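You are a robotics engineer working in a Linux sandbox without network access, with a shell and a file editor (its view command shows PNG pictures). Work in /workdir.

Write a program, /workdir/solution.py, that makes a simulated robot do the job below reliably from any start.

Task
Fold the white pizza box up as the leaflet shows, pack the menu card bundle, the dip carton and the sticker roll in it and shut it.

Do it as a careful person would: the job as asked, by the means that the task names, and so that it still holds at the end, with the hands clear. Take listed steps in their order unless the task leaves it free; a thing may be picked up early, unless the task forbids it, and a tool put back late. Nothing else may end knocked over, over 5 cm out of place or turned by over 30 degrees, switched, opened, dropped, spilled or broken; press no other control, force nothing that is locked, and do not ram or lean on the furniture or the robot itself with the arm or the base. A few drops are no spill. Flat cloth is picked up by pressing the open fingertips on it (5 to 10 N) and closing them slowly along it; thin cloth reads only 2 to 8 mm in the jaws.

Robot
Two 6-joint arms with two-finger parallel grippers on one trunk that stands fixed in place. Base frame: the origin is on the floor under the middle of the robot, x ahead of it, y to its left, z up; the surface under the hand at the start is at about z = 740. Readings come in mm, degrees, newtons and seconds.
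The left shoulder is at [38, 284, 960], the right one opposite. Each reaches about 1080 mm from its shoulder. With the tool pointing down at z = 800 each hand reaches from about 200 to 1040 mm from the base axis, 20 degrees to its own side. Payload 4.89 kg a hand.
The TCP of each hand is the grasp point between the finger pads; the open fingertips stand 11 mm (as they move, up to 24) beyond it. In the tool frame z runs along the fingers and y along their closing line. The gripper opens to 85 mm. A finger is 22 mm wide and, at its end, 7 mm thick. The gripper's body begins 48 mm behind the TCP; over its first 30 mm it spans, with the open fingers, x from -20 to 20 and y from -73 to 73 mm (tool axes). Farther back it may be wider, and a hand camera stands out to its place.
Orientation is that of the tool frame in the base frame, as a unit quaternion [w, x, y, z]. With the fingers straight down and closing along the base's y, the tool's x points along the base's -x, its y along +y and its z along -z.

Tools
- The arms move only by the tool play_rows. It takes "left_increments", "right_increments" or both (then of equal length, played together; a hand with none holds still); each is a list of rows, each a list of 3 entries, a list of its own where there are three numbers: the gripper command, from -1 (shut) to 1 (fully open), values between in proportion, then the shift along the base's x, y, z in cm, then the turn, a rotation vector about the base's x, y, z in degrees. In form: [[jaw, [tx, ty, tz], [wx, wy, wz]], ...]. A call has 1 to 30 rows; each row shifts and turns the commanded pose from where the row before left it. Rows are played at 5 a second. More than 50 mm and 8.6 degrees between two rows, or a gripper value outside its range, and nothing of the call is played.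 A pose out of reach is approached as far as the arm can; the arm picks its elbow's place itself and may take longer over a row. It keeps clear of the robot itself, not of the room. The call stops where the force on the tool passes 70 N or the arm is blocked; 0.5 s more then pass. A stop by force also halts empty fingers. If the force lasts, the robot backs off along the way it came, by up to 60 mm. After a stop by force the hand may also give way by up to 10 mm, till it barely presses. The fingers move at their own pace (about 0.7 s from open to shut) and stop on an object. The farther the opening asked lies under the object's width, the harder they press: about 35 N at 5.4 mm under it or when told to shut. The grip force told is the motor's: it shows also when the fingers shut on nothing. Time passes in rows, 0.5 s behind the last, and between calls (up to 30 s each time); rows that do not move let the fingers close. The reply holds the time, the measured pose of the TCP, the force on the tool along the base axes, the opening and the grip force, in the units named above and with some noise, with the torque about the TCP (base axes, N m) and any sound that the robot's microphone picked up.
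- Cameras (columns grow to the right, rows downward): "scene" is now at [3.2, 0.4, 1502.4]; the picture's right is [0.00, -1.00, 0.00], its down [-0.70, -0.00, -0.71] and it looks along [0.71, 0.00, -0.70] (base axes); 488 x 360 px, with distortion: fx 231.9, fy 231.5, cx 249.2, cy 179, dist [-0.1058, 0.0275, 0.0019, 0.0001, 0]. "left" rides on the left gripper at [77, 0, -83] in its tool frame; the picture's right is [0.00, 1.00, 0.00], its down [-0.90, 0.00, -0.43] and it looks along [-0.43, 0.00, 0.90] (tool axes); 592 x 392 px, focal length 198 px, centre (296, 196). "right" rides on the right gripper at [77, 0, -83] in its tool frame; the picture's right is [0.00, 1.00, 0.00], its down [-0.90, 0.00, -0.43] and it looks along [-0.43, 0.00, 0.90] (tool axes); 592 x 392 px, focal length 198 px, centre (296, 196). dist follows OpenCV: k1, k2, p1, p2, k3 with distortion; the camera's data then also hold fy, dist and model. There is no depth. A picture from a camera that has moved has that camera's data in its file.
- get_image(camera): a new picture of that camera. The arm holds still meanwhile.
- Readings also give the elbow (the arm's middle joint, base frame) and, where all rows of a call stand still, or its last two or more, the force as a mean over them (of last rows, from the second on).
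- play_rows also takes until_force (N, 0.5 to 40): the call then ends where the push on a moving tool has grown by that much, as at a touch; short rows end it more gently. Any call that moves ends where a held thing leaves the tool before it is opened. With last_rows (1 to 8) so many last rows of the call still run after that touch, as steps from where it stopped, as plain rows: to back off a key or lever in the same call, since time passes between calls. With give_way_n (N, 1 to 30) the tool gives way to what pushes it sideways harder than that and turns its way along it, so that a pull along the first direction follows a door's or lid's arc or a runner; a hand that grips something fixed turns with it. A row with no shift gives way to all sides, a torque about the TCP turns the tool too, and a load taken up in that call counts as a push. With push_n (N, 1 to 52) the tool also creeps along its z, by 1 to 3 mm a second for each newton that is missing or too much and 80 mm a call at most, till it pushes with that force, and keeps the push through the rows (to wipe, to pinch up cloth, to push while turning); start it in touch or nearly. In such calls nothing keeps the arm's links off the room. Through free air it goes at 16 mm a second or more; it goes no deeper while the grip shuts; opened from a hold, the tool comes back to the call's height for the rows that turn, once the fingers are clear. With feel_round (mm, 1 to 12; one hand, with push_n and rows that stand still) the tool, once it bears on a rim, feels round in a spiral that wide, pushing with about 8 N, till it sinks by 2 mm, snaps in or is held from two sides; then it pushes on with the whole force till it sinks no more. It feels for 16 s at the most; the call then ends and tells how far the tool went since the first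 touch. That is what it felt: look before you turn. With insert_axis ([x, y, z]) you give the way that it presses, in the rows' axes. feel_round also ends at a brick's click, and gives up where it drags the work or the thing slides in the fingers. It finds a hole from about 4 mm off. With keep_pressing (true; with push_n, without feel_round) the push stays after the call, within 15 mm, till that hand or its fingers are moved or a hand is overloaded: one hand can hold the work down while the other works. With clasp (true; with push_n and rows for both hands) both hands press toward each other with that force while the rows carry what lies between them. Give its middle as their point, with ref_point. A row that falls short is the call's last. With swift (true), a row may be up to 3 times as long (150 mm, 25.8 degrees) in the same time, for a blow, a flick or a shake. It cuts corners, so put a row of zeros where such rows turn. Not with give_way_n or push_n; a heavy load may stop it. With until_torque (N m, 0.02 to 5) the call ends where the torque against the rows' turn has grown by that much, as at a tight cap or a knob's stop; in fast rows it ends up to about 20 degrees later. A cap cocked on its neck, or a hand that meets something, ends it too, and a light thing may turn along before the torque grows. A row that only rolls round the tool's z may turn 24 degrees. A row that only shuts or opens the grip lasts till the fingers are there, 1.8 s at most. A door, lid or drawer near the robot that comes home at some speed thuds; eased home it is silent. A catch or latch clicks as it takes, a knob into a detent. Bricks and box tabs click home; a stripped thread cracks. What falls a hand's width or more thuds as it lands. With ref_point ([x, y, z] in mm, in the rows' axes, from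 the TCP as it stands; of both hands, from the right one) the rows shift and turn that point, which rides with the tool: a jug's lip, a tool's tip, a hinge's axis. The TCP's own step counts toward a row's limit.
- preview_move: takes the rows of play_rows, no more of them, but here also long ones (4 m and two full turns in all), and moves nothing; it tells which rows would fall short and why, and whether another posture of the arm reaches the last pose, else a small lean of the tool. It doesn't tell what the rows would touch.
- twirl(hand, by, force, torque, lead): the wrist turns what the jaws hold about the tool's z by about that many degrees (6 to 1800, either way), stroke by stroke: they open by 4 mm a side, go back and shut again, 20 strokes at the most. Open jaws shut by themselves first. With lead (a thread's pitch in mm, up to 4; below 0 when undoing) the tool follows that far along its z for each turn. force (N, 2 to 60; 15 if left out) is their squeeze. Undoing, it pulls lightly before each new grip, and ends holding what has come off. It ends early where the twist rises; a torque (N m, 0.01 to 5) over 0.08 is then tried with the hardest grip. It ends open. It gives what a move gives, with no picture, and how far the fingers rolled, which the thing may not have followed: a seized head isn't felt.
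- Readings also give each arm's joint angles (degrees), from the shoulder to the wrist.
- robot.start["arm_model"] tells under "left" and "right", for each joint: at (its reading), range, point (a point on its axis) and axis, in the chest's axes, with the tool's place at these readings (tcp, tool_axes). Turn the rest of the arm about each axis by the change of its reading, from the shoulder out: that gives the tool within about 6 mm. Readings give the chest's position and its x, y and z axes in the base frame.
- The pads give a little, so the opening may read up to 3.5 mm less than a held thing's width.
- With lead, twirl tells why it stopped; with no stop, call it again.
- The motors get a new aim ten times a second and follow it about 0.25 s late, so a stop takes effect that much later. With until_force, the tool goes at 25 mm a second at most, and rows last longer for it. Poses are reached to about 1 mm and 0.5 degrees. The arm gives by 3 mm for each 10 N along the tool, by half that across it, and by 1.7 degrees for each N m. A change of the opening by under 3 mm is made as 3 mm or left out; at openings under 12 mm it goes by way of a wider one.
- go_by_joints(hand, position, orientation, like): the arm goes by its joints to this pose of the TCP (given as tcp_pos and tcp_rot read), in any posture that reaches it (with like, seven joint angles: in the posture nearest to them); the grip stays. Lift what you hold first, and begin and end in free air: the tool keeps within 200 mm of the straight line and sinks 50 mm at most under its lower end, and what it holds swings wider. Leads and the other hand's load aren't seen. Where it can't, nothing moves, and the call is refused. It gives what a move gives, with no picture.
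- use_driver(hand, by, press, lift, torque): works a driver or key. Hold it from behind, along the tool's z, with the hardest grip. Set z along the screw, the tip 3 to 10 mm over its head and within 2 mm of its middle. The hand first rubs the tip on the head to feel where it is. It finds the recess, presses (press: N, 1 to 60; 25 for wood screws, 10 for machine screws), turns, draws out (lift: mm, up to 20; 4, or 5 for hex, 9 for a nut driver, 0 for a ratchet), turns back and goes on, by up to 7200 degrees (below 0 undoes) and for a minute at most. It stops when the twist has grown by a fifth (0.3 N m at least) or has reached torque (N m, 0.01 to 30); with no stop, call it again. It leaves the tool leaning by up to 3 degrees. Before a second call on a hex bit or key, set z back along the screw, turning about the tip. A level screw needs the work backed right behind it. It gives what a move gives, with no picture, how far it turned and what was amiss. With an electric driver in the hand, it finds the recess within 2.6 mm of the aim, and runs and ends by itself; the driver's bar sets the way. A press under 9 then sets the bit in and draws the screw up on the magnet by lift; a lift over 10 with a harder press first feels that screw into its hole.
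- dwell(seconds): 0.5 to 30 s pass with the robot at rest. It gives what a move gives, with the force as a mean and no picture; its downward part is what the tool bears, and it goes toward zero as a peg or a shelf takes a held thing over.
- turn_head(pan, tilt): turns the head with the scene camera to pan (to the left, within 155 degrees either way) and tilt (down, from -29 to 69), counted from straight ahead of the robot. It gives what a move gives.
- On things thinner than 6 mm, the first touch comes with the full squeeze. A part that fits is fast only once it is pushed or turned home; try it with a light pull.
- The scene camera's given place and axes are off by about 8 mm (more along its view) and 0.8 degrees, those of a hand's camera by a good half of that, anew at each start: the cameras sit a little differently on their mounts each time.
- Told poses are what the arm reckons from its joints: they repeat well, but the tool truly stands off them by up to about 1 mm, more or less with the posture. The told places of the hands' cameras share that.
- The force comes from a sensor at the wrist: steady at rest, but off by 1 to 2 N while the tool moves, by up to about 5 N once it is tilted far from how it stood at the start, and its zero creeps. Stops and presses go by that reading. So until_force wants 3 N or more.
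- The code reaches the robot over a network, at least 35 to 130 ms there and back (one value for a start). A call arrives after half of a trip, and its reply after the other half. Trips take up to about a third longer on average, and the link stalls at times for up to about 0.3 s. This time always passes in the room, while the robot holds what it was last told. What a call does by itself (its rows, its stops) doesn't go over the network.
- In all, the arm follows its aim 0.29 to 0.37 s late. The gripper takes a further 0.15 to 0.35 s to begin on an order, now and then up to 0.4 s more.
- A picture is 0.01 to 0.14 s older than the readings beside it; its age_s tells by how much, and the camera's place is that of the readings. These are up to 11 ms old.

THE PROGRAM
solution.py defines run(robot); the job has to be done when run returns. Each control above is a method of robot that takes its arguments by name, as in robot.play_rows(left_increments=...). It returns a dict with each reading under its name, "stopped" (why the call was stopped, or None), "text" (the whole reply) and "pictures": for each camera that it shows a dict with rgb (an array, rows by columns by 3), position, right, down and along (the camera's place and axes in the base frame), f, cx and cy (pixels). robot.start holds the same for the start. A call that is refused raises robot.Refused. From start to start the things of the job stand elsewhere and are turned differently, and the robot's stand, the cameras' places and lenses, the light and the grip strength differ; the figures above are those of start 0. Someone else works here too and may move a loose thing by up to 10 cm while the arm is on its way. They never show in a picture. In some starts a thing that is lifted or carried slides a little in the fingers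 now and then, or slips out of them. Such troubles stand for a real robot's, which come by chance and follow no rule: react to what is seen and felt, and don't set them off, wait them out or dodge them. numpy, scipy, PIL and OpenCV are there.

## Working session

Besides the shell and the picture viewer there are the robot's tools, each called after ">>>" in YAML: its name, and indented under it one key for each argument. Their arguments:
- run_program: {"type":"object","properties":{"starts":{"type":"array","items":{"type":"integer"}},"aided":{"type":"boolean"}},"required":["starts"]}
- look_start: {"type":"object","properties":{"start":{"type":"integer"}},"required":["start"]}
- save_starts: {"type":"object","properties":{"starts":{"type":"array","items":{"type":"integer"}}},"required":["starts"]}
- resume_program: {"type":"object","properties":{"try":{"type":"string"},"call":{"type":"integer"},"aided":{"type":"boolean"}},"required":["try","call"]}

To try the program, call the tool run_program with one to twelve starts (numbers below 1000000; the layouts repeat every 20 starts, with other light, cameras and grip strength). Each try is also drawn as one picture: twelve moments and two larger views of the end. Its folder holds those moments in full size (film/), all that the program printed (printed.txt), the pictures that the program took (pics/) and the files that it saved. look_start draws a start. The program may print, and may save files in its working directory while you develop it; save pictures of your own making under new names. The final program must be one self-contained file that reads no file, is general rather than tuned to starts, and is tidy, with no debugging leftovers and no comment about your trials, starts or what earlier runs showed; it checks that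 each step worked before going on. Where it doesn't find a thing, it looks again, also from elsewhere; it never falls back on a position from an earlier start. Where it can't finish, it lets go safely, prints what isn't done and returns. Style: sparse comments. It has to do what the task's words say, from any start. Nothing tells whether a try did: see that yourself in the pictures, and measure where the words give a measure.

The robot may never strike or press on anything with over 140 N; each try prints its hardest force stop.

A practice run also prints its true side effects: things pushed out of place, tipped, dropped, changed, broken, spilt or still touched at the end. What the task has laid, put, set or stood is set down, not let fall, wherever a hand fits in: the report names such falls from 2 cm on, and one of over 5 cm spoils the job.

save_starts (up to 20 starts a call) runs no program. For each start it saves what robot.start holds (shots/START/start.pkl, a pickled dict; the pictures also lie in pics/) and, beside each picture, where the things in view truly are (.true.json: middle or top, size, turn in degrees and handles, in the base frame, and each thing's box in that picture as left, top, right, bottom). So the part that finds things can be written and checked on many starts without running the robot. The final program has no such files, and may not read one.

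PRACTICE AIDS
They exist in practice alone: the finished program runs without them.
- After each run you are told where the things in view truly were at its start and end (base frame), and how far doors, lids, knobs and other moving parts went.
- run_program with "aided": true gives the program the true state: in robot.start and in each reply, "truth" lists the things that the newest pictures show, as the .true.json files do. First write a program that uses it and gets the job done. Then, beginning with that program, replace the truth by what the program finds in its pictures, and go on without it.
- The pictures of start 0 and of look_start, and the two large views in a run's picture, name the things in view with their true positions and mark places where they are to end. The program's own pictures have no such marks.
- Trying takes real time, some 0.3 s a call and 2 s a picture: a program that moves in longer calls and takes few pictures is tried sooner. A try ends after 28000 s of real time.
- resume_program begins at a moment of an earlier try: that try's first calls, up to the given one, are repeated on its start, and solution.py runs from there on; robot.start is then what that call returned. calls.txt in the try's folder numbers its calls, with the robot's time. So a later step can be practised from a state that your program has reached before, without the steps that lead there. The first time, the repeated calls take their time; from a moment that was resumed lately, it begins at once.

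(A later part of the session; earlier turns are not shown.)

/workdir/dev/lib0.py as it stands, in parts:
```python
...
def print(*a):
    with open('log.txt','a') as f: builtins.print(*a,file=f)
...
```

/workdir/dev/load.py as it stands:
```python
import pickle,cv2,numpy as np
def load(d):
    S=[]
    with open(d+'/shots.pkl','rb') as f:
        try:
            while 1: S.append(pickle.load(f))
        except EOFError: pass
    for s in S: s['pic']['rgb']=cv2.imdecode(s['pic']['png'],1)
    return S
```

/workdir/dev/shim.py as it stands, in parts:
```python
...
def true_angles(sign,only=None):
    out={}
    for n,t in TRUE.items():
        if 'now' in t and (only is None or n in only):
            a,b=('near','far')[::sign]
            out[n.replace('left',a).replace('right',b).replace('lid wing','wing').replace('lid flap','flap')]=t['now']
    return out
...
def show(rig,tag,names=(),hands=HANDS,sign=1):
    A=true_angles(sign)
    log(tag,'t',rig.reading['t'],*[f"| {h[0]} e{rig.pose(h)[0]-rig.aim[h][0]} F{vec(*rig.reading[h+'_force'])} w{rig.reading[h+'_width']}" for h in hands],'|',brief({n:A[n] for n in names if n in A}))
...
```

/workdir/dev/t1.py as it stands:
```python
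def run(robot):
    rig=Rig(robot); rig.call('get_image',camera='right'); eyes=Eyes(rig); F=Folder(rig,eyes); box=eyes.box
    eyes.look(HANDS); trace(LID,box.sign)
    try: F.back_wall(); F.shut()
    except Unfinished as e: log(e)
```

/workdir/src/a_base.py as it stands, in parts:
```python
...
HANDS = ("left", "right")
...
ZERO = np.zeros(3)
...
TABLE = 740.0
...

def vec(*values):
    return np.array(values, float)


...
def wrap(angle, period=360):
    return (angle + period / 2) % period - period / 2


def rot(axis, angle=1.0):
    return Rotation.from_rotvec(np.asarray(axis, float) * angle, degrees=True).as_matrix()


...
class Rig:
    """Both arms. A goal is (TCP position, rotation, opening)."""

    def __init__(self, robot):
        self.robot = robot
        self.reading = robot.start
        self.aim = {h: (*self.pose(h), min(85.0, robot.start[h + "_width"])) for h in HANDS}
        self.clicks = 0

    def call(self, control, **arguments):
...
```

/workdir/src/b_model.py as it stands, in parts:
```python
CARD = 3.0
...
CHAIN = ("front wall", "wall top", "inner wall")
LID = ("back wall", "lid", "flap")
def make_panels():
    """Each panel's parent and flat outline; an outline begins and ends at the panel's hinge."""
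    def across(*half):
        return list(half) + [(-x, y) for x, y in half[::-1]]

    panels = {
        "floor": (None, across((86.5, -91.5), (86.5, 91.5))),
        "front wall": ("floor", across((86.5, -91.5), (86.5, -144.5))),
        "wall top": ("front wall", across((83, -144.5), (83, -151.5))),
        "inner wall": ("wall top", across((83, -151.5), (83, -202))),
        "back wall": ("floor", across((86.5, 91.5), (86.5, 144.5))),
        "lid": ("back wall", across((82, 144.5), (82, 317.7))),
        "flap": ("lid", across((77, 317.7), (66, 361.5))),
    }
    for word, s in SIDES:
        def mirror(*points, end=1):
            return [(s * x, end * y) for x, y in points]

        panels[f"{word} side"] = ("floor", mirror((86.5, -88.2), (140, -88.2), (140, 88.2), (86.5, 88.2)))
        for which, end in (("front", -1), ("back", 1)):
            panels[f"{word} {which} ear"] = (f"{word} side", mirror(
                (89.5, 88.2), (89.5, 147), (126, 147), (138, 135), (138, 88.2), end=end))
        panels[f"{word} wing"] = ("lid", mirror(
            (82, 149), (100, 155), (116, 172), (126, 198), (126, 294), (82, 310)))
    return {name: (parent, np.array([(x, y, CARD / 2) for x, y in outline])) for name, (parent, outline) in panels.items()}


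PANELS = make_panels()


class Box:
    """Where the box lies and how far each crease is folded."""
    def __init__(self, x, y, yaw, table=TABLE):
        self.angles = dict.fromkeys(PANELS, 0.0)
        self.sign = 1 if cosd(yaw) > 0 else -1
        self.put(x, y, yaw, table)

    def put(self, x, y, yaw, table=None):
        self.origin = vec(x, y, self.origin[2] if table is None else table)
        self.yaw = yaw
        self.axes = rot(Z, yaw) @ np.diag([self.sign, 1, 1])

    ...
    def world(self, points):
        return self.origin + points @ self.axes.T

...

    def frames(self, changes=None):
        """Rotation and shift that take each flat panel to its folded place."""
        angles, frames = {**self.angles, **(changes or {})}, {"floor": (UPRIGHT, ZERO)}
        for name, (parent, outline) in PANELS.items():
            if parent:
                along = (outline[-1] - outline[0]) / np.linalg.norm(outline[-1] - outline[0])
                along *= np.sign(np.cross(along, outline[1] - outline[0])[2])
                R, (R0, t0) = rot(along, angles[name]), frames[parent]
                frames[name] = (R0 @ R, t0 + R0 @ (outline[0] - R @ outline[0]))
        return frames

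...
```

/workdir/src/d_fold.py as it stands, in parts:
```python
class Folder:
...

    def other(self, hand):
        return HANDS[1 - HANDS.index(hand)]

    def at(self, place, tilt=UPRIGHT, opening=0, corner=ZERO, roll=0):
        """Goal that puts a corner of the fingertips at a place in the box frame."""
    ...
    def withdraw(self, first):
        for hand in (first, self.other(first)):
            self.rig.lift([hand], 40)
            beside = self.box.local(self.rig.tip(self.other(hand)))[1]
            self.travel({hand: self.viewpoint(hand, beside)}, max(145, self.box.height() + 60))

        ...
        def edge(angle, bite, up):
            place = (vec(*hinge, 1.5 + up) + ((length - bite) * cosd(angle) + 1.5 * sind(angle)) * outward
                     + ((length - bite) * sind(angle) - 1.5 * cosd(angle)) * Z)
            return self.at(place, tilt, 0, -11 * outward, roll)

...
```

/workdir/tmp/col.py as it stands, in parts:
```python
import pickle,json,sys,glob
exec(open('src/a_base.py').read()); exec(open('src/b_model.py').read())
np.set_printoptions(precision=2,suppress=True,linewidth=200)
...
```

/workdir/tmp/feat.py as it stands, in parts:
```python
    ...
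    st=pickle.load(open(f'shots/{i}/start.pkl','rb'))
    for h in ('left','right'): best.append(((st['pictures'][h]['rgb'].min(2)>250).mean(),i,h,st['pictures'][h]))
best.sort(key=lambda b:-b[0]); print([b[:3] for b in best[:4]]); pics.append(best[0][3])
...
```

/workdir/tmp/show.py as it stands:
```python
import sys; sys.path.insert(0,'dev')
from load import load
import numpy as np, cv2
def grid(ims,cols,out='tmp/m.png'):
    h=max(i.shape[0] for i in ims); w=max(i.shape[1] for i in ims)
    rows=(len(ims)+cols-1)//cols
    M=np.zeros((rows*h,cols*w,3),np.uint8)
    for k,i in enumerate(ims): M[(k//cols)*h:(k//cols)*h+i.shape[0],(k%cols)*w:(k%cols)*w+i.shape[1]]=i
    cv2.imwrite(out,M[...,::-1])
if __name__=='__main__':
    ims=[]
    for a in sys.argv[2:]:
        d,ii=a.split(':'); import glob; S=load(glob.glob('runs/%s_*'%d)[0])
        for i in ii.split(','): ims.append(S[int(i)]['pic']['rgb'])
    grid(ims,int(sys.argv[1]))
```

View /workdir/tmp/m.png

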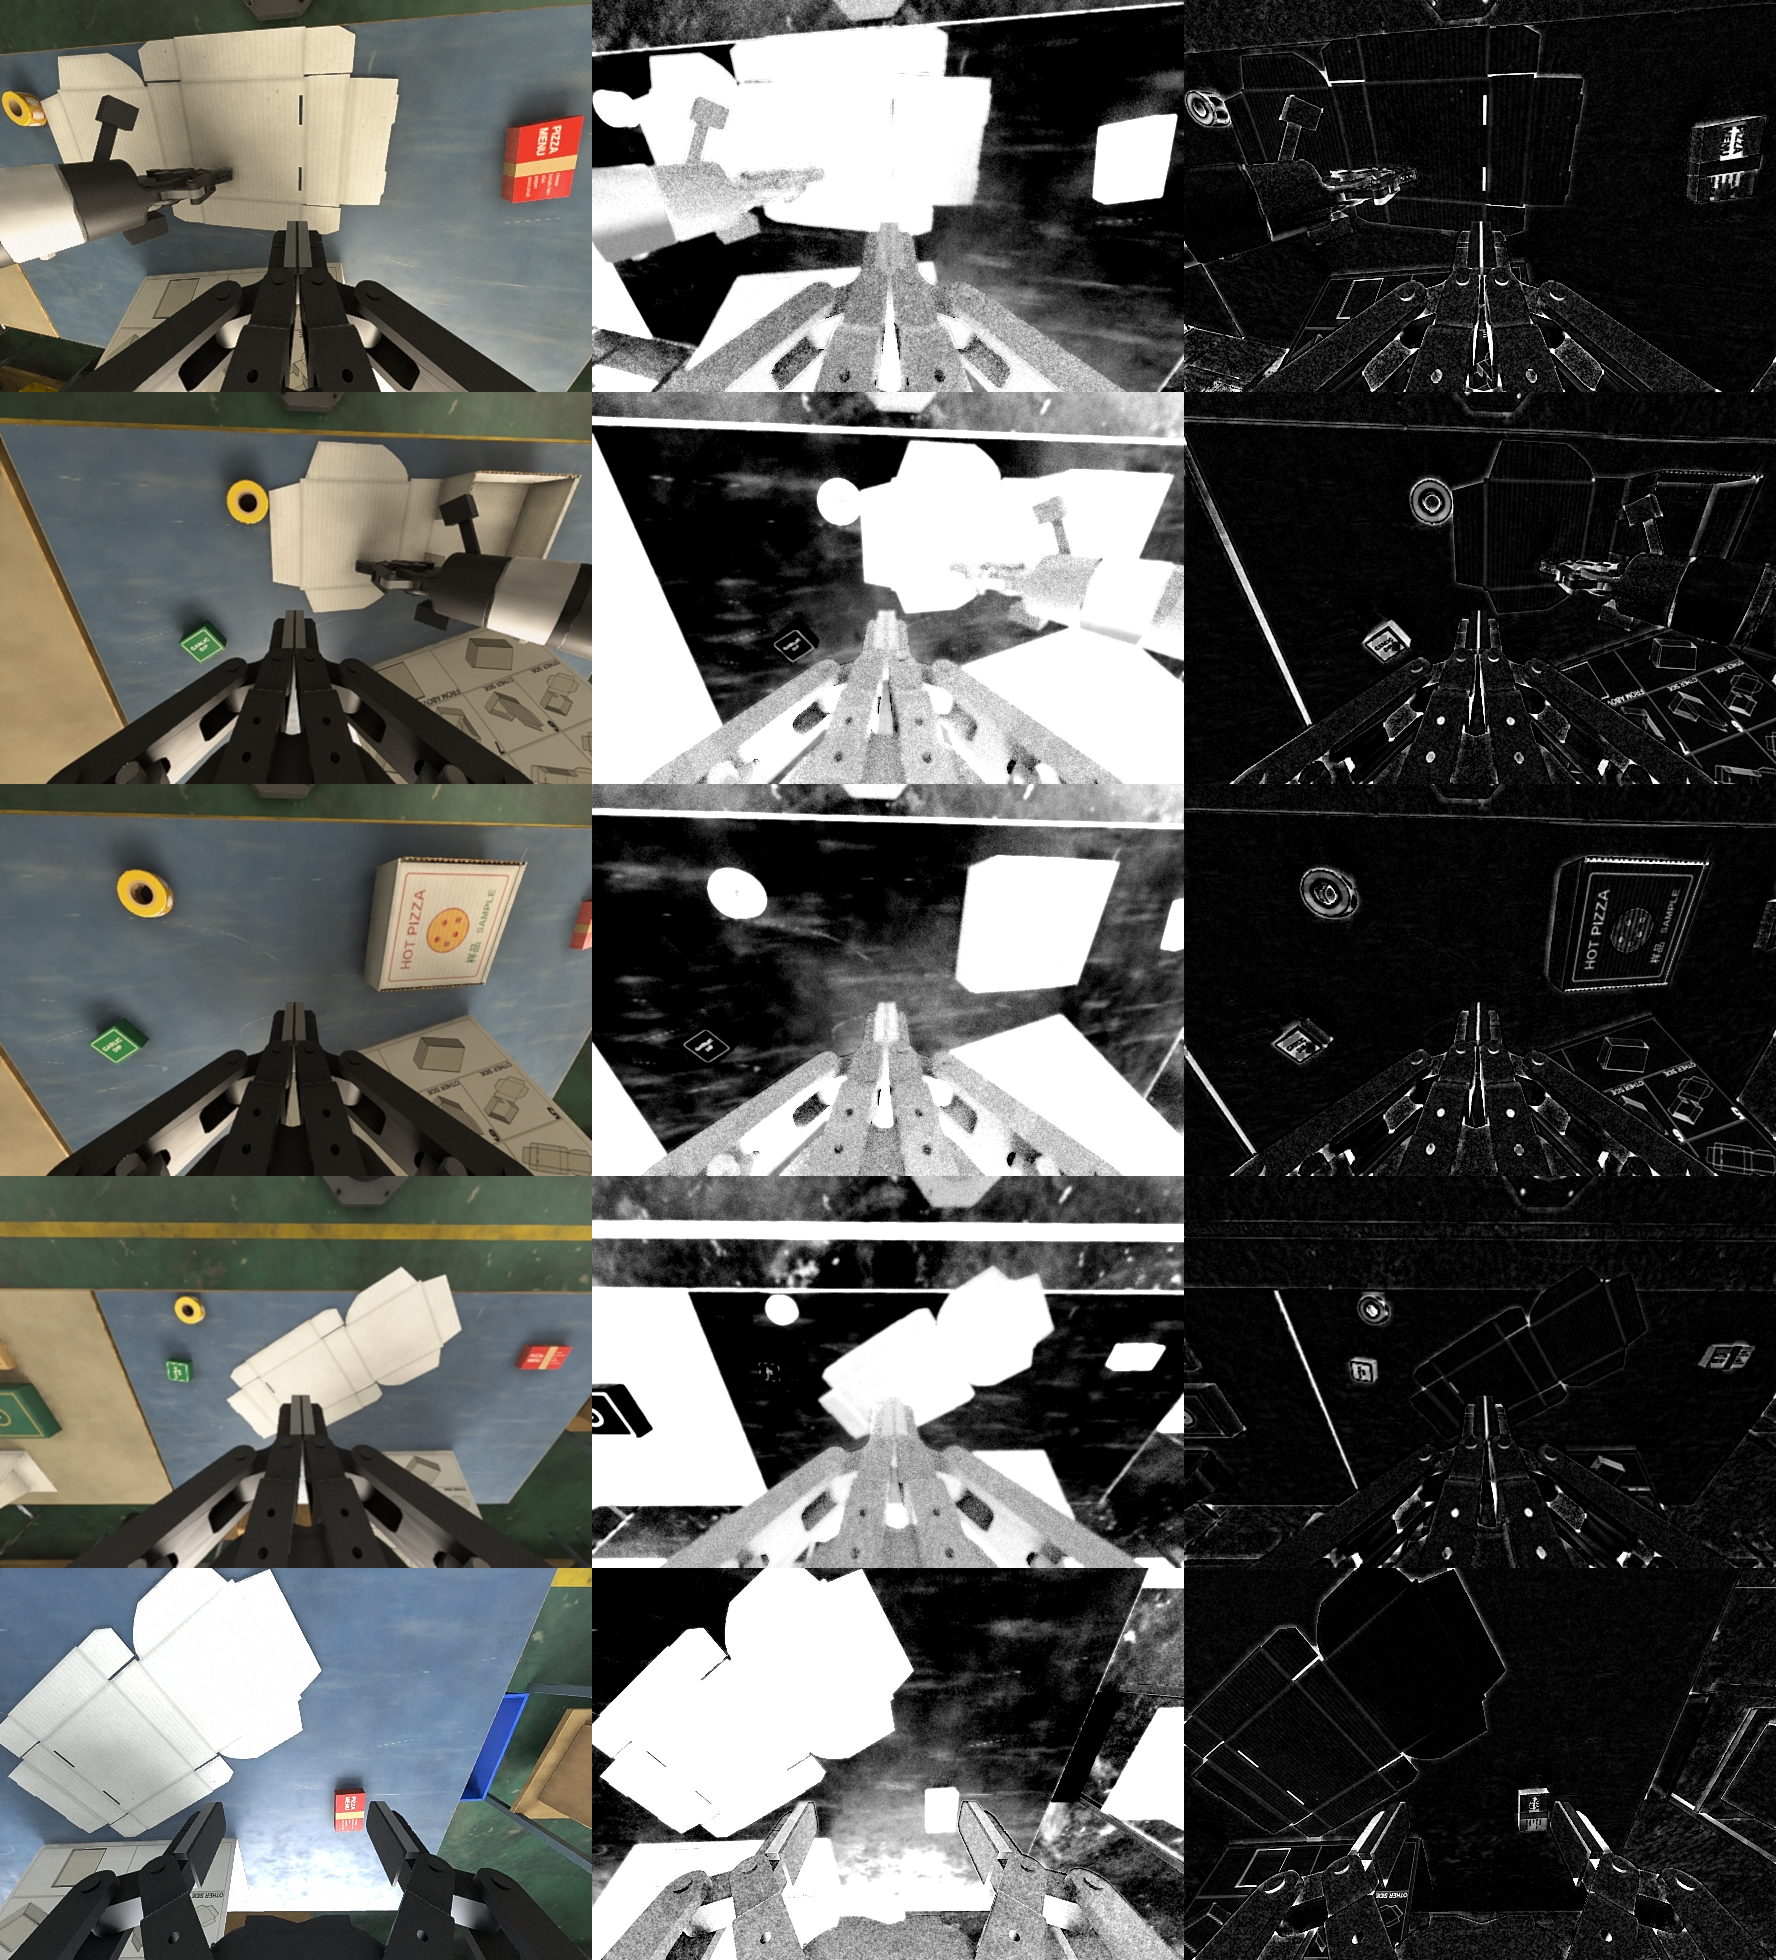

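```bash
cd /workdir && python - <<'E'
s=open('src/b_model.py').read()
s=s.replace('''"wall top": ("front wall", across((83, -144.5), (83, -151.5))),
        "inner wall": ("wall top", across((83, -151.5), (83, -202))),''','''"wall top": ("front wall", across((84, -144.5), (84, -151.5))),
        "inner wall": ("wall top", across((84, -151.5), (82, -202))),''')
s=s.replace("(89.5, 88.2), (89.5, 147), (126, 147), (138, 135), (138, 88.2)","(88.5, 88.2), (88.5, 149), (128, 149), (138, 135), (138, 88.2)")
s=s.replace("(82, 149), (100, 155), (116, 172), (126, 198), (126, 294), (82, 310)","(82, 149), (94, 153), (106, 164), (117, 180), (126, 200), (126, 294), (82, 310)")
open('src/b_model.py','w').write(s)
E
cat > src/c_eyes.py <<'E'
class View:
    """A picture from a hand's camera, with maps of how warm its pixels are beside the blue table."""

    FINGERS = np.array([(-32, 10), (32, 10), (45, 65), (95, 75), (290, 200), (-290, 200), (-95, 75), (-45, 65)])

    def __init__(self, rig, hand, mount):
        picture = rig.call("get_image", camera=hand)["pictures"][hand]
        self.hand, self.mount = hand, mount
        self.position = vec(*picture["position"])
        self.axes = np.array([picture[axis] for axis in ("right", "down", "along")], float)
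        self.focal, self.centre = picture["f"], vec(picture["cx"], picture["cy"])
        self.rgb = picture["rgb"].astype(np.float32)
        self.clear = self.unhidden(*rig.pose(other(hand)))
        pixels = self.rgb[self.clear & (self.rgb[..., 2] > 50) & (self.rgb[..., 2] > self.rgb[..., 1])]
        table = np.median(pixels, axis=0) if len(pixels) > 2000 else vec(95, 110, 120)
        self.relative = self.rgb / table.astype(np.float32)
        red, green, blue = cv2.split(self.relative)
        self.warmth = red - np.maximum(green, (green + blue) / 2)
        tint = self.warmth / (red + 0.3)
        self.card = np.clip((tint - 0.09) * 25, -1, 1) * self.clear
        self.brown = cv2.morphologyEx(cv2.GaussianBlur(tint, (0, 0), 0.8), cv2.MORPH_TOPHAT, np.ones((9, 9))) * self.clear

    def unhidden(self, p, R):
        """Mask of what neither this hand's shut fingers nor the other hand cover."""
        mask = np.ones(self.rgb.shape[:2], np.uint8)
        cv2.fillPoly(mask, [np.int32(self.FINGERS + self.centre)], 0)
        balls = [(0, 0, z, np.clip(30 - 0.6 * z, 25, 62)) for z in range(20, -400, -25)] + [(x, 0, -97, 30) for x in (-45, 50, 80)]
        for *place, radius in balls:
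            centre = p + R @ place
            depth = (centre - self.position) @ self.axes[2]
            if depth > radius + 10:
                corners = centre + radius * np.vstack([self.axes, -self.axes])
                cv2.fillConvexPoly(mask, cv2.convexHull(np.int32(self.project(corners))), 0)
        return mask > 0

    def project(self, points, mount=None):
        mount = self.mount if mount is None else mount
        local = ((points - self.position) @ self.axes.T - mount[:3]) @ rot(mount[3:])
        return np.clip(self.centre + self.focal * local[..., :2] / np.maximum(local[..., 2:], 1), -5000, 5000)

    def sample(self, image, pixels):
        pixels = np.float32(pixels)
        flat = pixels.reshape(-1, 1, 2) if pixels.ndim == 2 else pixels
        return cv2.remap(np.float32(image), flat, None, cv2.INTER_LINEAR).reshape(pixels.shape[:-1])

    def silhouette(self, solids):
        mask = np.zeros(self.rgb.shape[:2], np.uint8)
        pixels = np.int32(16 * self.project(np.vstack(solids)))
        for corners in np.split(pixels, np.cumsum([len(solid) for solid in solids])[:-1]):
            cv2.fillConvexPoly(mask, cv2.convexHull(corners), 1, shift=4)
        return mask

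    def overlap(self, image, solids):
        mask = self.silhouette(solids)
        return cv2.mean(image, mask)[0] * cv2.countNonZero(mask)

    def edges(self, box, reach):
        """Points on the box's outline: panel, flat place, pixel found and outward normal."""
        panels, flat, tangents = RIM
        here, ahead, above = (self.project(box.folded(panels, flat + d)) for d in (ZERO, tangents, Z))
        normals = (ahead - here) @ [[0, 1], [-1, 0]]
        normals /= np.linalg.norm(normals, axis=1, keepdims=True) + 1e-9
        mask = self.silhouette(box.solids())
        normals *= np.where(self.sample(mask, here + 4 * normals) > 0.5, -1, 1)[:, None]
        flat = flat + np.sign(((above - here) * normals).sum(axis=1))[:, None] * Z * CARD / 2
        here = self.project(box.folded(panels, flat))
        steps = np.arange(-reach - 1, reach + 1.1, 0.5)
        across = here[:, None] + steps[:, None] * normals[:, None]
        inside = self.sample(mask, across)
        keep = (inside[:, steps >= 2].max(axis=1) < 0.5) & (self.sample(self.clear, across).min(axis=1) > 0.99)
        profile = self.sample(self.warmth, across)
        drop = np.maximum(profile[:, :-4] - profile[:, 4:], 0)
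        near = abs(steps[2:-2] - steps[2:-2][drop.argmax(axis=1), None]) <= 1.5
        weight = near * drop ** 2 + 1e-12
        found = here + normals * (weight @ steps[2:-2] / weight.sum(axis=1))[:, None]
        sharp = keep & (drop.max(axis=1) > 0.06)
        return panels[sharp], flat[sharp], found[sharp], normals[sharp], keep.sum()


def climb(score, start, steps, halvings):
    """Pattern search for the best score."""
    best, value = np.array(start, float), score(start)
    for scale in 0.5 ** np.arange(halvings + 1):
        for _ in range(15):
            before = value
            for step in np.vstack([np.diag(steps), -np.diag(steps)]) * scale:
                trial = score(best + step)
                if trial > value:
                    best, value = best + step, trial
            if value == before:
                break
    return best, value


class Eyes:
    """Keeps the model of the box in step with what the hands' cameras show."""

    def __init__(self, rig):
        self.rig, self.box = rig, None
        self.mounts = {hand: np.zeros(6) for hand in HANDS}

    def views(self, hands):
        return [View(self.rig, hand, self.mounts[hand]) for hand in hands]

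    def find_blank(self, views):
        """Match the flat outline against a map of the table; True if it stands out."""
        cell, half = 8, 48
        grid = np.stack(np.meshgrid(np.arange(0, 1400, cell), np.arange(-1100, 1100, cell), TABLE, indexing="ij"), -1)[:, :, 0]
        chart = np.clip(sum(view.sample(view.card, view.project(grid)) for view in views), -1, 1)
        best = (0,)
        for yaw in range(0, 360, 5):
            shape = np.zeros((2 * half + 1,) * 2, np.uint8)
            for solid in Box(0, 0, yaw).solids():
                cv2.fillConvexPoly(shape, cv2.convexHull(np.int32(np.round(solid[:, 1::-1] / cell) + half)), 1)
            band = cv2.dilate(shape, np.ones((7, 7))) - shape
            match = cv2.matchTemplate(chart, np.float32(shape / shape.sum() - band / band.sum()), cv2.TM_CCORR)
            i, j = np.unravel_index(match.argmax(), match.shape)
            best = max(best, (match.max(), *grid[i + half, j + half, :2], yaw))
        self.box = Box(*best[1:]) if best[0] > 1 else None
        return self.box is not None

    def polish(self, views, names=(), reaches=(6, 3), calibrate=False):
        """Fit the outline by least squares; returns the share of it that lies on edges."""
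        box = self.box
        mounts = list(self.mounts.values()) if calibrate else []
        guess = np.concatenate([box.pose(), [box.angles[name] for name in names], np.zeros(6 * len(mounts))])
        spread = np.concatenate([[50, 50, 20], [3] * len(names), ([2.5] * 3 + [0.3] * 3) * len(mounts)])

        def take(values):
            box.put(*values[:3])
            box.angles.update(zip(names, values[3:]))
            for mount, error in zip(mounts, values[3 + len(names):].reshape(-1, 6)):
                mount[:] = error

        def misses(values):
            take(values)
            return np.concatenate([((view.project(box.folded(panels, flat)) - found) * normals).sum(axis=1)
                                   for view, (panels, flat, found, normals, _) in zip(views, edges)])

        def residuals(values):
            miss = misses(values)
            return np.append(miss / np.sqrt(1 + abs(miss) / 0.7), (values - guess) / spread)

        values = np.concatenate([guess[:3 + len(names)], *mounts])
        for reach in reaches:
            edges = [view.edges(box, reach) for view in views]
            values = least_squares(residuals, values, x_scale=spread, max_nfev=12, diff_step=None).x
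            miss = misses(values)
        return (abs(miss) < 1.5).sum() / max(60, sum(edge[-1] for edge in edges))

    def agreement(self, views, names=()):
        """How much card the outline covers, and how brown the named panels' cut edges are."""
        solids = self.box.solids()
        score = sum(view.overlap(view.card, solids) for view in views)
        for name in names:
            if name.endswith("ear"):
                top = self.box.folded(name, np.linspace(*PANELS[name][1][-2:], 12))
                score += sum(1500 * view.sample(view.brown, view.project(top)).mean() for view in views)
        return score

    def shift_to(self, views):
        def score(pose):
            self.box.put(*pose)
            return self.agreement(views)

        self.box.put(*climb(score, self.box.pose(), (12, 12, 3), 2)[0])

    def bend_to(self, views, names):
        angles, results = self.box.angles, []

        def score(name, angle):
            angles[name] = angle
            return self.agreement(views, [name])

        for start in ({name: angles[name] for name in names}, dict.fromkeys(names, 0), dict.fromkeys(names, 90)):
            angles.update(start)
            for name in 2 * names:
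                low = -75 if name.endswith("ear") else 0
                rough = max(range(low, 121, 8), key=lambda angle: score(name, angle))
                angles[name] = max(np.arange(rough - 6, rough + 7, 2.0), key=lambda angle: score(name, angle))
            results.append((self.agreement(views, names), len(results), dict(angles)))
        angles.update(max(results)[2])

    def look(self, hands, names=()):
        views, names = self.views(hands), list(names)
        for _ in range(2 if names else 1):
            if names:
                self.bend_to(views, names)
            self.shift_to(views)
        self.quality = self.polish(views, names)
        return {name: self.box.angles[name] for name in names}


E
python - <<'E'
s=open('/workdir/src/b_model.py').read()
s=s.replace('''PANELS = make_panels()
''','''def make_rim():
    """Points along every panel's outline: panel number, flat place and direction."""
    points = []
    for number, (_, outline) in enumerate(PANELS.values()):
        for a, b in zip(outline, np.roll(outline, -1, axis=0)):
            length = np.linalg.norm(b - a)
            count = int(length / 7)
            points += [(number, a + (b - a) * (k + 1) / (count + 1), (b - a) / length) for k in range(count)]
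    return tuple(map(np.array, zip(*points)))


PANELS = make_panels()
RIM = make_rim()
''')
i=s.index('    def frames(')
s=s[:i]+'''    def frames(self):
        """Rotations and shifts that take the flat panels to their folded places."""
        if self.framed != self.angles:
            frames = {"floor": (UPRIGHT, ZERO)}
            for name, (parent, outline) in list(PANELS.items())[1:]:
                hinge, side = outline[-1] - outline[0], outline[1] - outline[0]
                turn = self.angles[name] * np.sign(hinge[0] * side[1] - hinge[1] * side[0])
                R, (R0, t0) = rot(hinge / np.linalg.norm(hinge), turn), frames[parent]
                frames[name] = (R0 @ R, t0 + R0 @ (outline[0] - R @ outline[0]))
            self.framed, self.known_frames = dict(self.angles), tuple(map(np.array, zip(*frames.values())))
        return self.known_frames

    def folded(self, panels, flat):
        """Where flat points of a named panel, or of numbered ones, now are in the base frame."""
        R, t = (part[list(PANELS).index(panels) if isinstance(panels, str) else panels] for part in self.frames())
        return self.world((R @ flat[..., None])[..., 0] + t)

    def solids(self):
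        return [self.folded(name, np.vstack([outline - Z, outline + Z])) for name, (_, outline) in PANELS.items()]

    def height(self):
        return np.vstack(self.solids())[:, 2].max() - self.origin[2]


'''
s=s.replace("self.angles = dict.fromkeys(PANELS, 0.0)\n","self.angles = dict.fromkeys(PANELS, 0.0)\n        self.framed = self.known_frames = None\n")
open('/workdir/src/b_model.py','w').write(s)
s=open('/workdir/src/a_base.py').read()
s=s.replace('''def vec(*values):''','''def other(hand):
    return HANDS[1 - HANDS.index(hand)]


def vec(*values):''')
s=s.replace("return Rotation.from_rotvec(np.asarray(axis, float) * angle, degrees=True).as_matrix()","return cv2.Rodrigues(np.radians(np.asarray(axis, float) * angle))[0]")
open('/workdir/src/a_base.py','w').write(s)
s=open('/workdir/src/d_fold.py').read()
s=s.replace('''    def other(self, hand):
        return HANDS[1 - HANDS.index(hand)]

''','').replace('self.other(','other(')
open('/workdir/src/d_fold.py','w').write(s)
E
cat > dev/off.py <<'E'
import sys,time,glob; sys.path[:0]=['dev','tmp']
from load import load
from show import grid
for f in ('a_base','b_model','c_eyes'): exec(open(f'src/{f}.py').read())
np.set_printoptions(precision=1,suppress=True,linewidth=200)
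def L(n): return load(glob.glob('runs/%s_*'%n if len(str(n))==3 else 'runs/'+n)[0])
class FakeRig:
    def use(s,*shots): s.shots={x['hand']:x for x in shots}; s.cur=shots[0]
    def call(s,c,camera): s.cur=s.shots[camera]; return {'pictures':{camera:s.cur['pic']}}
    def pose(s,h): return s.cur['poses'][h][:2]
def tang(shot,sign):
    a,b=('near','far')[::sign]
    return {n.replace('left',a).replace('right',b).replace('lid wing','wing').replace('lid flap','flap'):t['now'] for n,t in shot['truth'].items() if 'now' in t}
def V(eyes,*shots):
    out=[]
    for s in shots: eyes.rig.use(s); out+=eyes.views([s['hand']])
    return out
def draw(view,box):
    im=view.rgb.astype(np.uint8).copy(); im[~view.clear]//=2
    for n,(_,o) in PANELS.items():
        cv2.polylines(im,[np.int32(16*view.project(box.folded(n,o)))],True,(255,0,0),1,cv2.LINE_AA,4)
    return im
def perr(box,s):
    d=box.pose()-s['pose']; d[2]=wrap(d[2]); return d
def calibrated(S,idx=range(2,8),verbose=True):
    eyes=Eyes(FakeRig()); t=time.time()
    vs=V(eyes,S[0],S[1]); ok=eyes.find_blank(vs)
    if verbose: print('found',ok,perr(eyes.box,S[0]),time.time()-t)
    vs+=V(eyes,*[S[i] for i in idx])
    q=eyes.polish(vs,reaches=(14,10,6,3,3),calibrate=True)
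    if verbose: print('calib %.2f'%q,perr(eyes.box,S[0]),*eyes.mounts.values(),time.time()-t)
    return eyes,vs
E
cat > tmp/v1.py <<'E'
exec(open('dev/off.py').read())
for run in ('044','040'):
    S=L(run)
    for idx in ((4,5),(4,5,6,7),range(2,10)):
        eyes,vs=calibrated(S,idx)
    box=eyes.box
    # residual per outline segment, in mm
    if run=='044': grid([draw(v,box) for v in vs[:6]],3)
    rows={}
    for v in vs:
        panels,flat,found,normals,_=v.edges(box,3)
        P=box.folded(panels,flat); miss=((found-v.project(P))*normals).sum(1)
        for pn,f,m,p,nn in zip(panels,flat,miss,P,normals):
            name=list(PANELS)[pn]; o=PANELS[name][1]
            ds=[abs(np.cross(b-a,f-a)[2])/np.linalg.norm(b-a) for a,b in zip(o,np.roll(o,-1,0))]; k=int(np.argmin(ds))
            t=np.roll(o,-1,0)[k]-o[k]; n3=box.axes@np.cross(t,Z)/np.linalg.norm(t)
            rows.setdefault((name,k),[]).append(m/abs((v.project(p+n3)-v.project(p))@nn))
    for k,r in rows.items():
        if len(r)>3: print(k,PANELS[k[0]][1][k[1]][:2],len(r),'%.1f'%np.median(r),end=' | ')
    print()
E
python tmp/v1.py
```

```text
found True [-0.6 -1.2 -1.1] 0.2063450813293457
calib 0.95 [ 0.1 -0.4  0.1] [-2.   1.1 11.4 -0.2  0.4  0.1] [ 1.   2.1 -1.2  0.1 -0.1 -0.2] 0.5405542850494385
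found True [-0.6 -1.2 -1.1] 0.15862107276916504
calib 0.95 [ 0.3 -0.1  0.1] [-1.7  2.6 12.3 -0.   0.4  0.1] [ 1.5  1.1 -0.9 -0.1 -0.1 -0.3] 0.5289039611816406
found True [-0.6 -1.2 -1.1] 0.1172945499420166
calib 0.94 [ 0.2 -0.   0.1] [-2.5  1.1 12.  -0.2  0.5  0.1] [ 1.8  0.2 -1.  -0.2 -0.1 -0.3] 0.7058956623077393
('inner wall', 1) [  82. -202.] 131 1.3 | ('inner wall', 2) [ -82. -202.] 36 0.2 | ('lid', 0) [ 82.  144.5] 7 1.1 | ('flap', 0) [ 77.  317.7] 42 -0.0 | ('flap', 1) [ 66.  361.5] 118 0.3 | ('flap', 2) [-66.  361.5] 42 0.0 | ('near side', 1) [-140.   -88.2] 181 -0.4 | ('near front ear', 1) [ -88.5 -149. ] 25 -1.0 | ('near front ear', 2) [-128. -149.] 10 -1.7 | ('near front ear', 3) [-138. -135.] 42 -0.4 | ('near back ear', 1) [-88.5 149. ] 25 -0.5 | ('near back ear', 2) [-128.  149.] 14 -1.8 | ('near back ear', 3) [-138.  135.] 43 -0.3 | ('near wing', 1) [-94. 153.] 9 -0.9 | ('near wing', 2) [-106.  164.] 14 -0.7 | ('near wing', 3) [-117.  180.] 21 0.1 | ('near wing', 4) [-126.  200.] 89 1.1 | ('near wing', 5) [-126.  294.] 38 0.4 | ('far side', 1) [140.  -88.2] 180 -0.4 | ('far back ear', 1) [ 88.5 149. ] 31 -0.5 | ('far back ear', 2) [128. 149.] 16 -1.7 | ('far back ear', 3) [138. 135.] 56 -0.5 | ('far wing', 1) [ 94. 153.] 11 -0.8 | ('far wing', 2) [106. 164.] 17 -0.4 | ('far wing', 3) [117. 180.] 22 0.2 | ('far wing', 4) [126. 200.] 84 0.9 | ('far wing', 5) [126. 294.] 47 0.3 | ('inner wall', 0) [  84.  -151.5] 41 -0.5 | ('lid', 2) [-82.  317.7] 4 0.8 | ('far front ear', 1) [  88.5 -149. ] 31 -0.8 | ('far front ear', 2) [ 128. -149.] 13 -1.5 | ('far front ear', 3) [ 138. -135.] 36 -0.1 | 
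found True [11.2  1.3  1.5] 0.13116455078125
calib 0.97 [ 0.4 -1.5  0.1] [-1.5 -4.1  3.3  0.6 -0.4  0.6] [-1.8  2.3  1.1 -0.   0.3 -0.3] 0.3366730213165283
found True [11.2  1.3  1.5] 0.12058854103088379
calib 0.97 [ 0.5 -0.6  0.1] [-0.9 -2.9  4.3  0.6 -0.4  0.7] [-1.9  1.1  1.5 -0.2  0.4 -0.2] 0.4296901226043701
found True [11.2  1.3  1.5] 0.12182426452636719
calib 0.96 [ 0.6 -0.7  0.1] [-1.6 -3.8  3.6  0.4 -0.4  0.7] [-3.6 -0.8  1.  -0.4  0.6 -0.1] 0.6774566173553467
('inner wall', 0) [  84.  -151.5] 35 -0.6 | ('inner wall', 1) [  82. -202.] 162 1.5 | ('inner wall', 2) [ -82. -202.] 49 0.0 | ('lid', 0) [ 82.  144.5] 7 1.7 | ('flap', 0) [ 77.  317.7] 41 0.2 | ('flap', 1) [ 66.  361.5] 109 0.5 | ('flap', 2) [-66.  361.5] 41 0.3 | ('near side', 1) [-140.   -88.2] 200 -0.0 | ('near front ear', 1) [ -88.5 -149. ] 32 -0.4 | ('near back ear', 1) [-88.5 149. ] 27 -0.7 | ('near back ear', 2) [-128.  149.] 16 -2.0 | ('near back ear', 3) [-138.  135.] 42 -0.0 | ('near wing', 2) [-106.  164.] 16 -0.3 | ('near wing', 3) [-117.  180.] 22 0.3 | ('near wing', 4) [-126.  200.] 82 1.4 | ('near wing', 5) [-126.  294.] 40 0.4 | ('far side', 1) [140.  -88.2] 212 -0.5 | ('far front ear', 1) [  88.5 -149. ] 30 -0.8 | ('far front ear', 2) [ 128. -149.] 12 -2.4 | ('far front ear', 3) [ 138. -135.] 36 -0.2 | ('far back ear', 1) [ 88.5 149. ] 29 -1.1 | ('far back ear', 2) [128. 149.] 16 -2.1 | ('far back ear', 3) [138. 135.] 51 -0.6 | ('far wing', 2) [106. 164.] 16 -0.1 | ('far wing', 3) [117. 180.] 24 0.6 | ('far wing', 4) [126. 200.] 95 1.2 | ('far wing', 5) [126. 294.] 41 0.2 | ('near front ear', 2) [-128. -149.] 12 -1.4 | ('near front ear', 3) [-138. -135.] 36 0.3 | ('near wing', 1) [-94. 153.] 8 -0.6 | ('far wing', 1) [ 94. 153.] 12 -0.3 | 
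```

View /workdir/tmp/m.png

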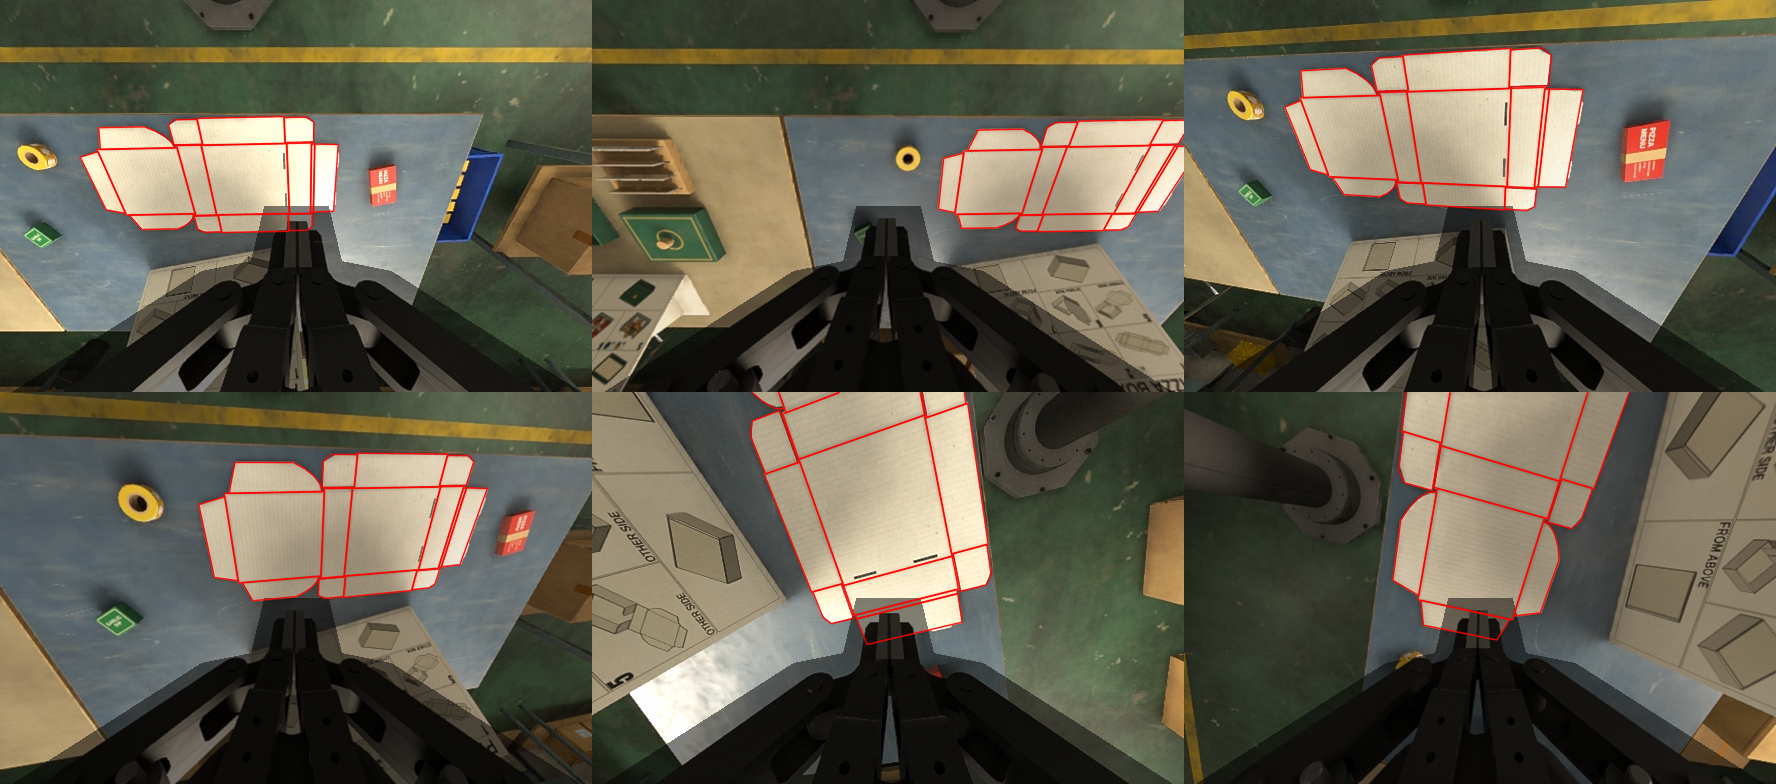

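```bash
cd /workdir && python - <<'E'
s=open('src/b_model.py').read()
s=s.replace("across((84, -144.5), (84, -151.5))","across((83.5, -144.5), (83.5, -151.5))").replace("across((84, -151.5), (82, -202))","across((83.5, -151.5), (82, -203.3))")
s=s.replace("(88.5, 88.2), (88.5, 149), (128, 149), (138, 135), (138, 88.2)","(88.5, 88.2), (88.5, 148.3), (126, 148.3), (138, 133), (138, 88.2)")
s=s.replace("(82, 149), (94, 153), (106, 164), (117, 180), (126, 200), (126, 294), (82, 310)","(82, 149), (94, 154), (106, 165), (117, 180), (127, 201), (127, 294), (82, 310.5)")
s=s.replace("(66, 361.5)","(66, 361.9)")
open('src/b_model.py','w').write(s)
E
cat > tmp/v2.py <<'E'
exec(open('dev/off.py').read())
S=L('044'); eyes,vs=calibrated(S,range(2,8)); box=eyes.box
S5=L('045')
EARS=[n for n in PANELS if 'ear' in n.split()]
def br(A): return ' '.join(''.join(w[0] for w in n.split())+'%.0f(%.0f)'%a for n,a in A.items())
ims=[]
def step(shots,names,show=False):
    eyes.rig.use(*shots); t=time.time()
    A=eyes.look([s['hand'] for s in shots],names); T=tang(shots[0],box.sign)
    print(len(shots),'q%.2f'%eyes.quality,perr(box,shots[0]),br({n:(a,T.get(n,np.nan)) for n,a in A.items()}),'%.1fs'%(time.time()-t))
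    if show: ims.extend(draw(v,box) for v in V(eyes,*shots))
step(S[10:12],[]); step(S[12:14],[]); step(S[14:15],[],1)
step(S[15:17],['near side','near front ear','near back ear']); step(S[17:18],[])
step(S[18:20],['far side','far front ear','far back ear']); step(S[20:21],[])
step(S[21:23],EARS+['near side','far side'],1); step(S[23:24],[])
step(S[24:26],CHAIN); box.angles.update(dict.fromkeys([*CHAIN,'near side','far side','near front ear','far front ear'],89.5))
step(S[26:28],[]); step(S[28:29],[],1)
step(S[29:31],['near wing']); step(S[31:32],[]); step(S[32:34],['far wing']); step(S[34:35],[])
step(S[35:37],['flap'],1); step(S[37:38],[])
keep=(box.pose(),dict(box.angles))
for i in (38,42,46,49): step(S[i:i+2],LID); step(S[i+2:i+3],[])
box.put(*keep[0]); box.angles.update(keep[1])
step(S5[3:5],LID,1); step(S5[5:6],[]); step(S5[6:8],LID,1)
grid(ims,3)
E
python tmp/v2.py
```

```text
found True [-0.6 -1.2 -1.1] 0.16562724113464355
calib 0.98 [ 0.2 -0.3  0.1] [-1.8  1.2 11.9 -0.2  0.4  0.1] [ 1.9  0.8 -1.8 -0.2 -0.2 -0.3] 0.7388949394226074
2 q0.94 [ 0.1 -0.3  0.2]  0.1s
2 q0.95 [ 0.4 -0.3  0.2]  0.1s
1 q0.91 [ 0.2 -0.1  0.1]  0.0s
2 q0.93 [ 0.3 -0.2  0.2] ns90(90) nfe-31(-32) nbe-31(-32) 1.1s
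1 q0.90 [-0.1 -0.1  0.2]  0.0s
2 q0.92 [ 0.1 -0.   0.2] fs86(86) ffe-14(-14) fbe-13(-14) 1.2s
1 q0.88 [-0.1 -0.4  0.3]  0.0s
2 q0.91 [ 0.1 -0.2  0.1] nfe88(88) nbe86(88) ffe84(81) fbe78(82) ns83(83) fs83(84) 2.1s
1 q0.85 [0.4 0.2 0.1]  0.0s
2 q0.77 [ 3.5 -0.2 -0.6] fw90(90) wt51(90) iw26(89) 0.8s
2 q0.98 [-0.4 -0.2  0.2]  0.1s
1 q1.00 [-0.3 -0.5  0.1]  0.0s
2 q0.95 [-0.4 -0.1  0.2] nw101(100) 0.3s
1 q0.99 [ 0.6 -0.7 -0. ]  0.0s
2 q0.95 [-0.2 -0.2  0. ] fw99(101) 0.3s
1 q0.95 [-0.5 -0.9  0.2]  0.0s
2 q0.93 [-0.5 -0.2  0.1] f55(55) 0.3s
1 q0.97 [-0.  -0.2  0.2]  0.0s
2 q0.91 [-0.   0.4  0.5] bw1(-0) l5(7) f30(55) 0.8s
1 q0.88 [-0.   0.3  0.2]  0.0s
2 q0.93 [-0.1 -0.1 -0. ] bw14(-0) l15(29) f62(50) 0.8s
1 q0.92 [ 0.1 -0.4  0.1]  0.0s
2 q0.91 [-0.3 -0.1  0.1] bw18(7) l13(30) f56(43) 0.8s
1 q0.88 [-0.   0.   0.1]  0.0s
2 q0.93 [ 0.  -0.3  0.2] bw14(7) l19(30) f51(43) 0.8s
1 q0.94 [-0.1 -0.3  0.1]  0.0s
2 q0.95 [-0.2 -0.2  0.5] bw18(18) l-3(-3) f54(55) 0.8s
1 q0.94 [0.3 0.1 0.4]  0.0s
2 q0.86 [-0.4  0.1  0.2] bw86(88) l90(92) f66(88) 0.8s
```

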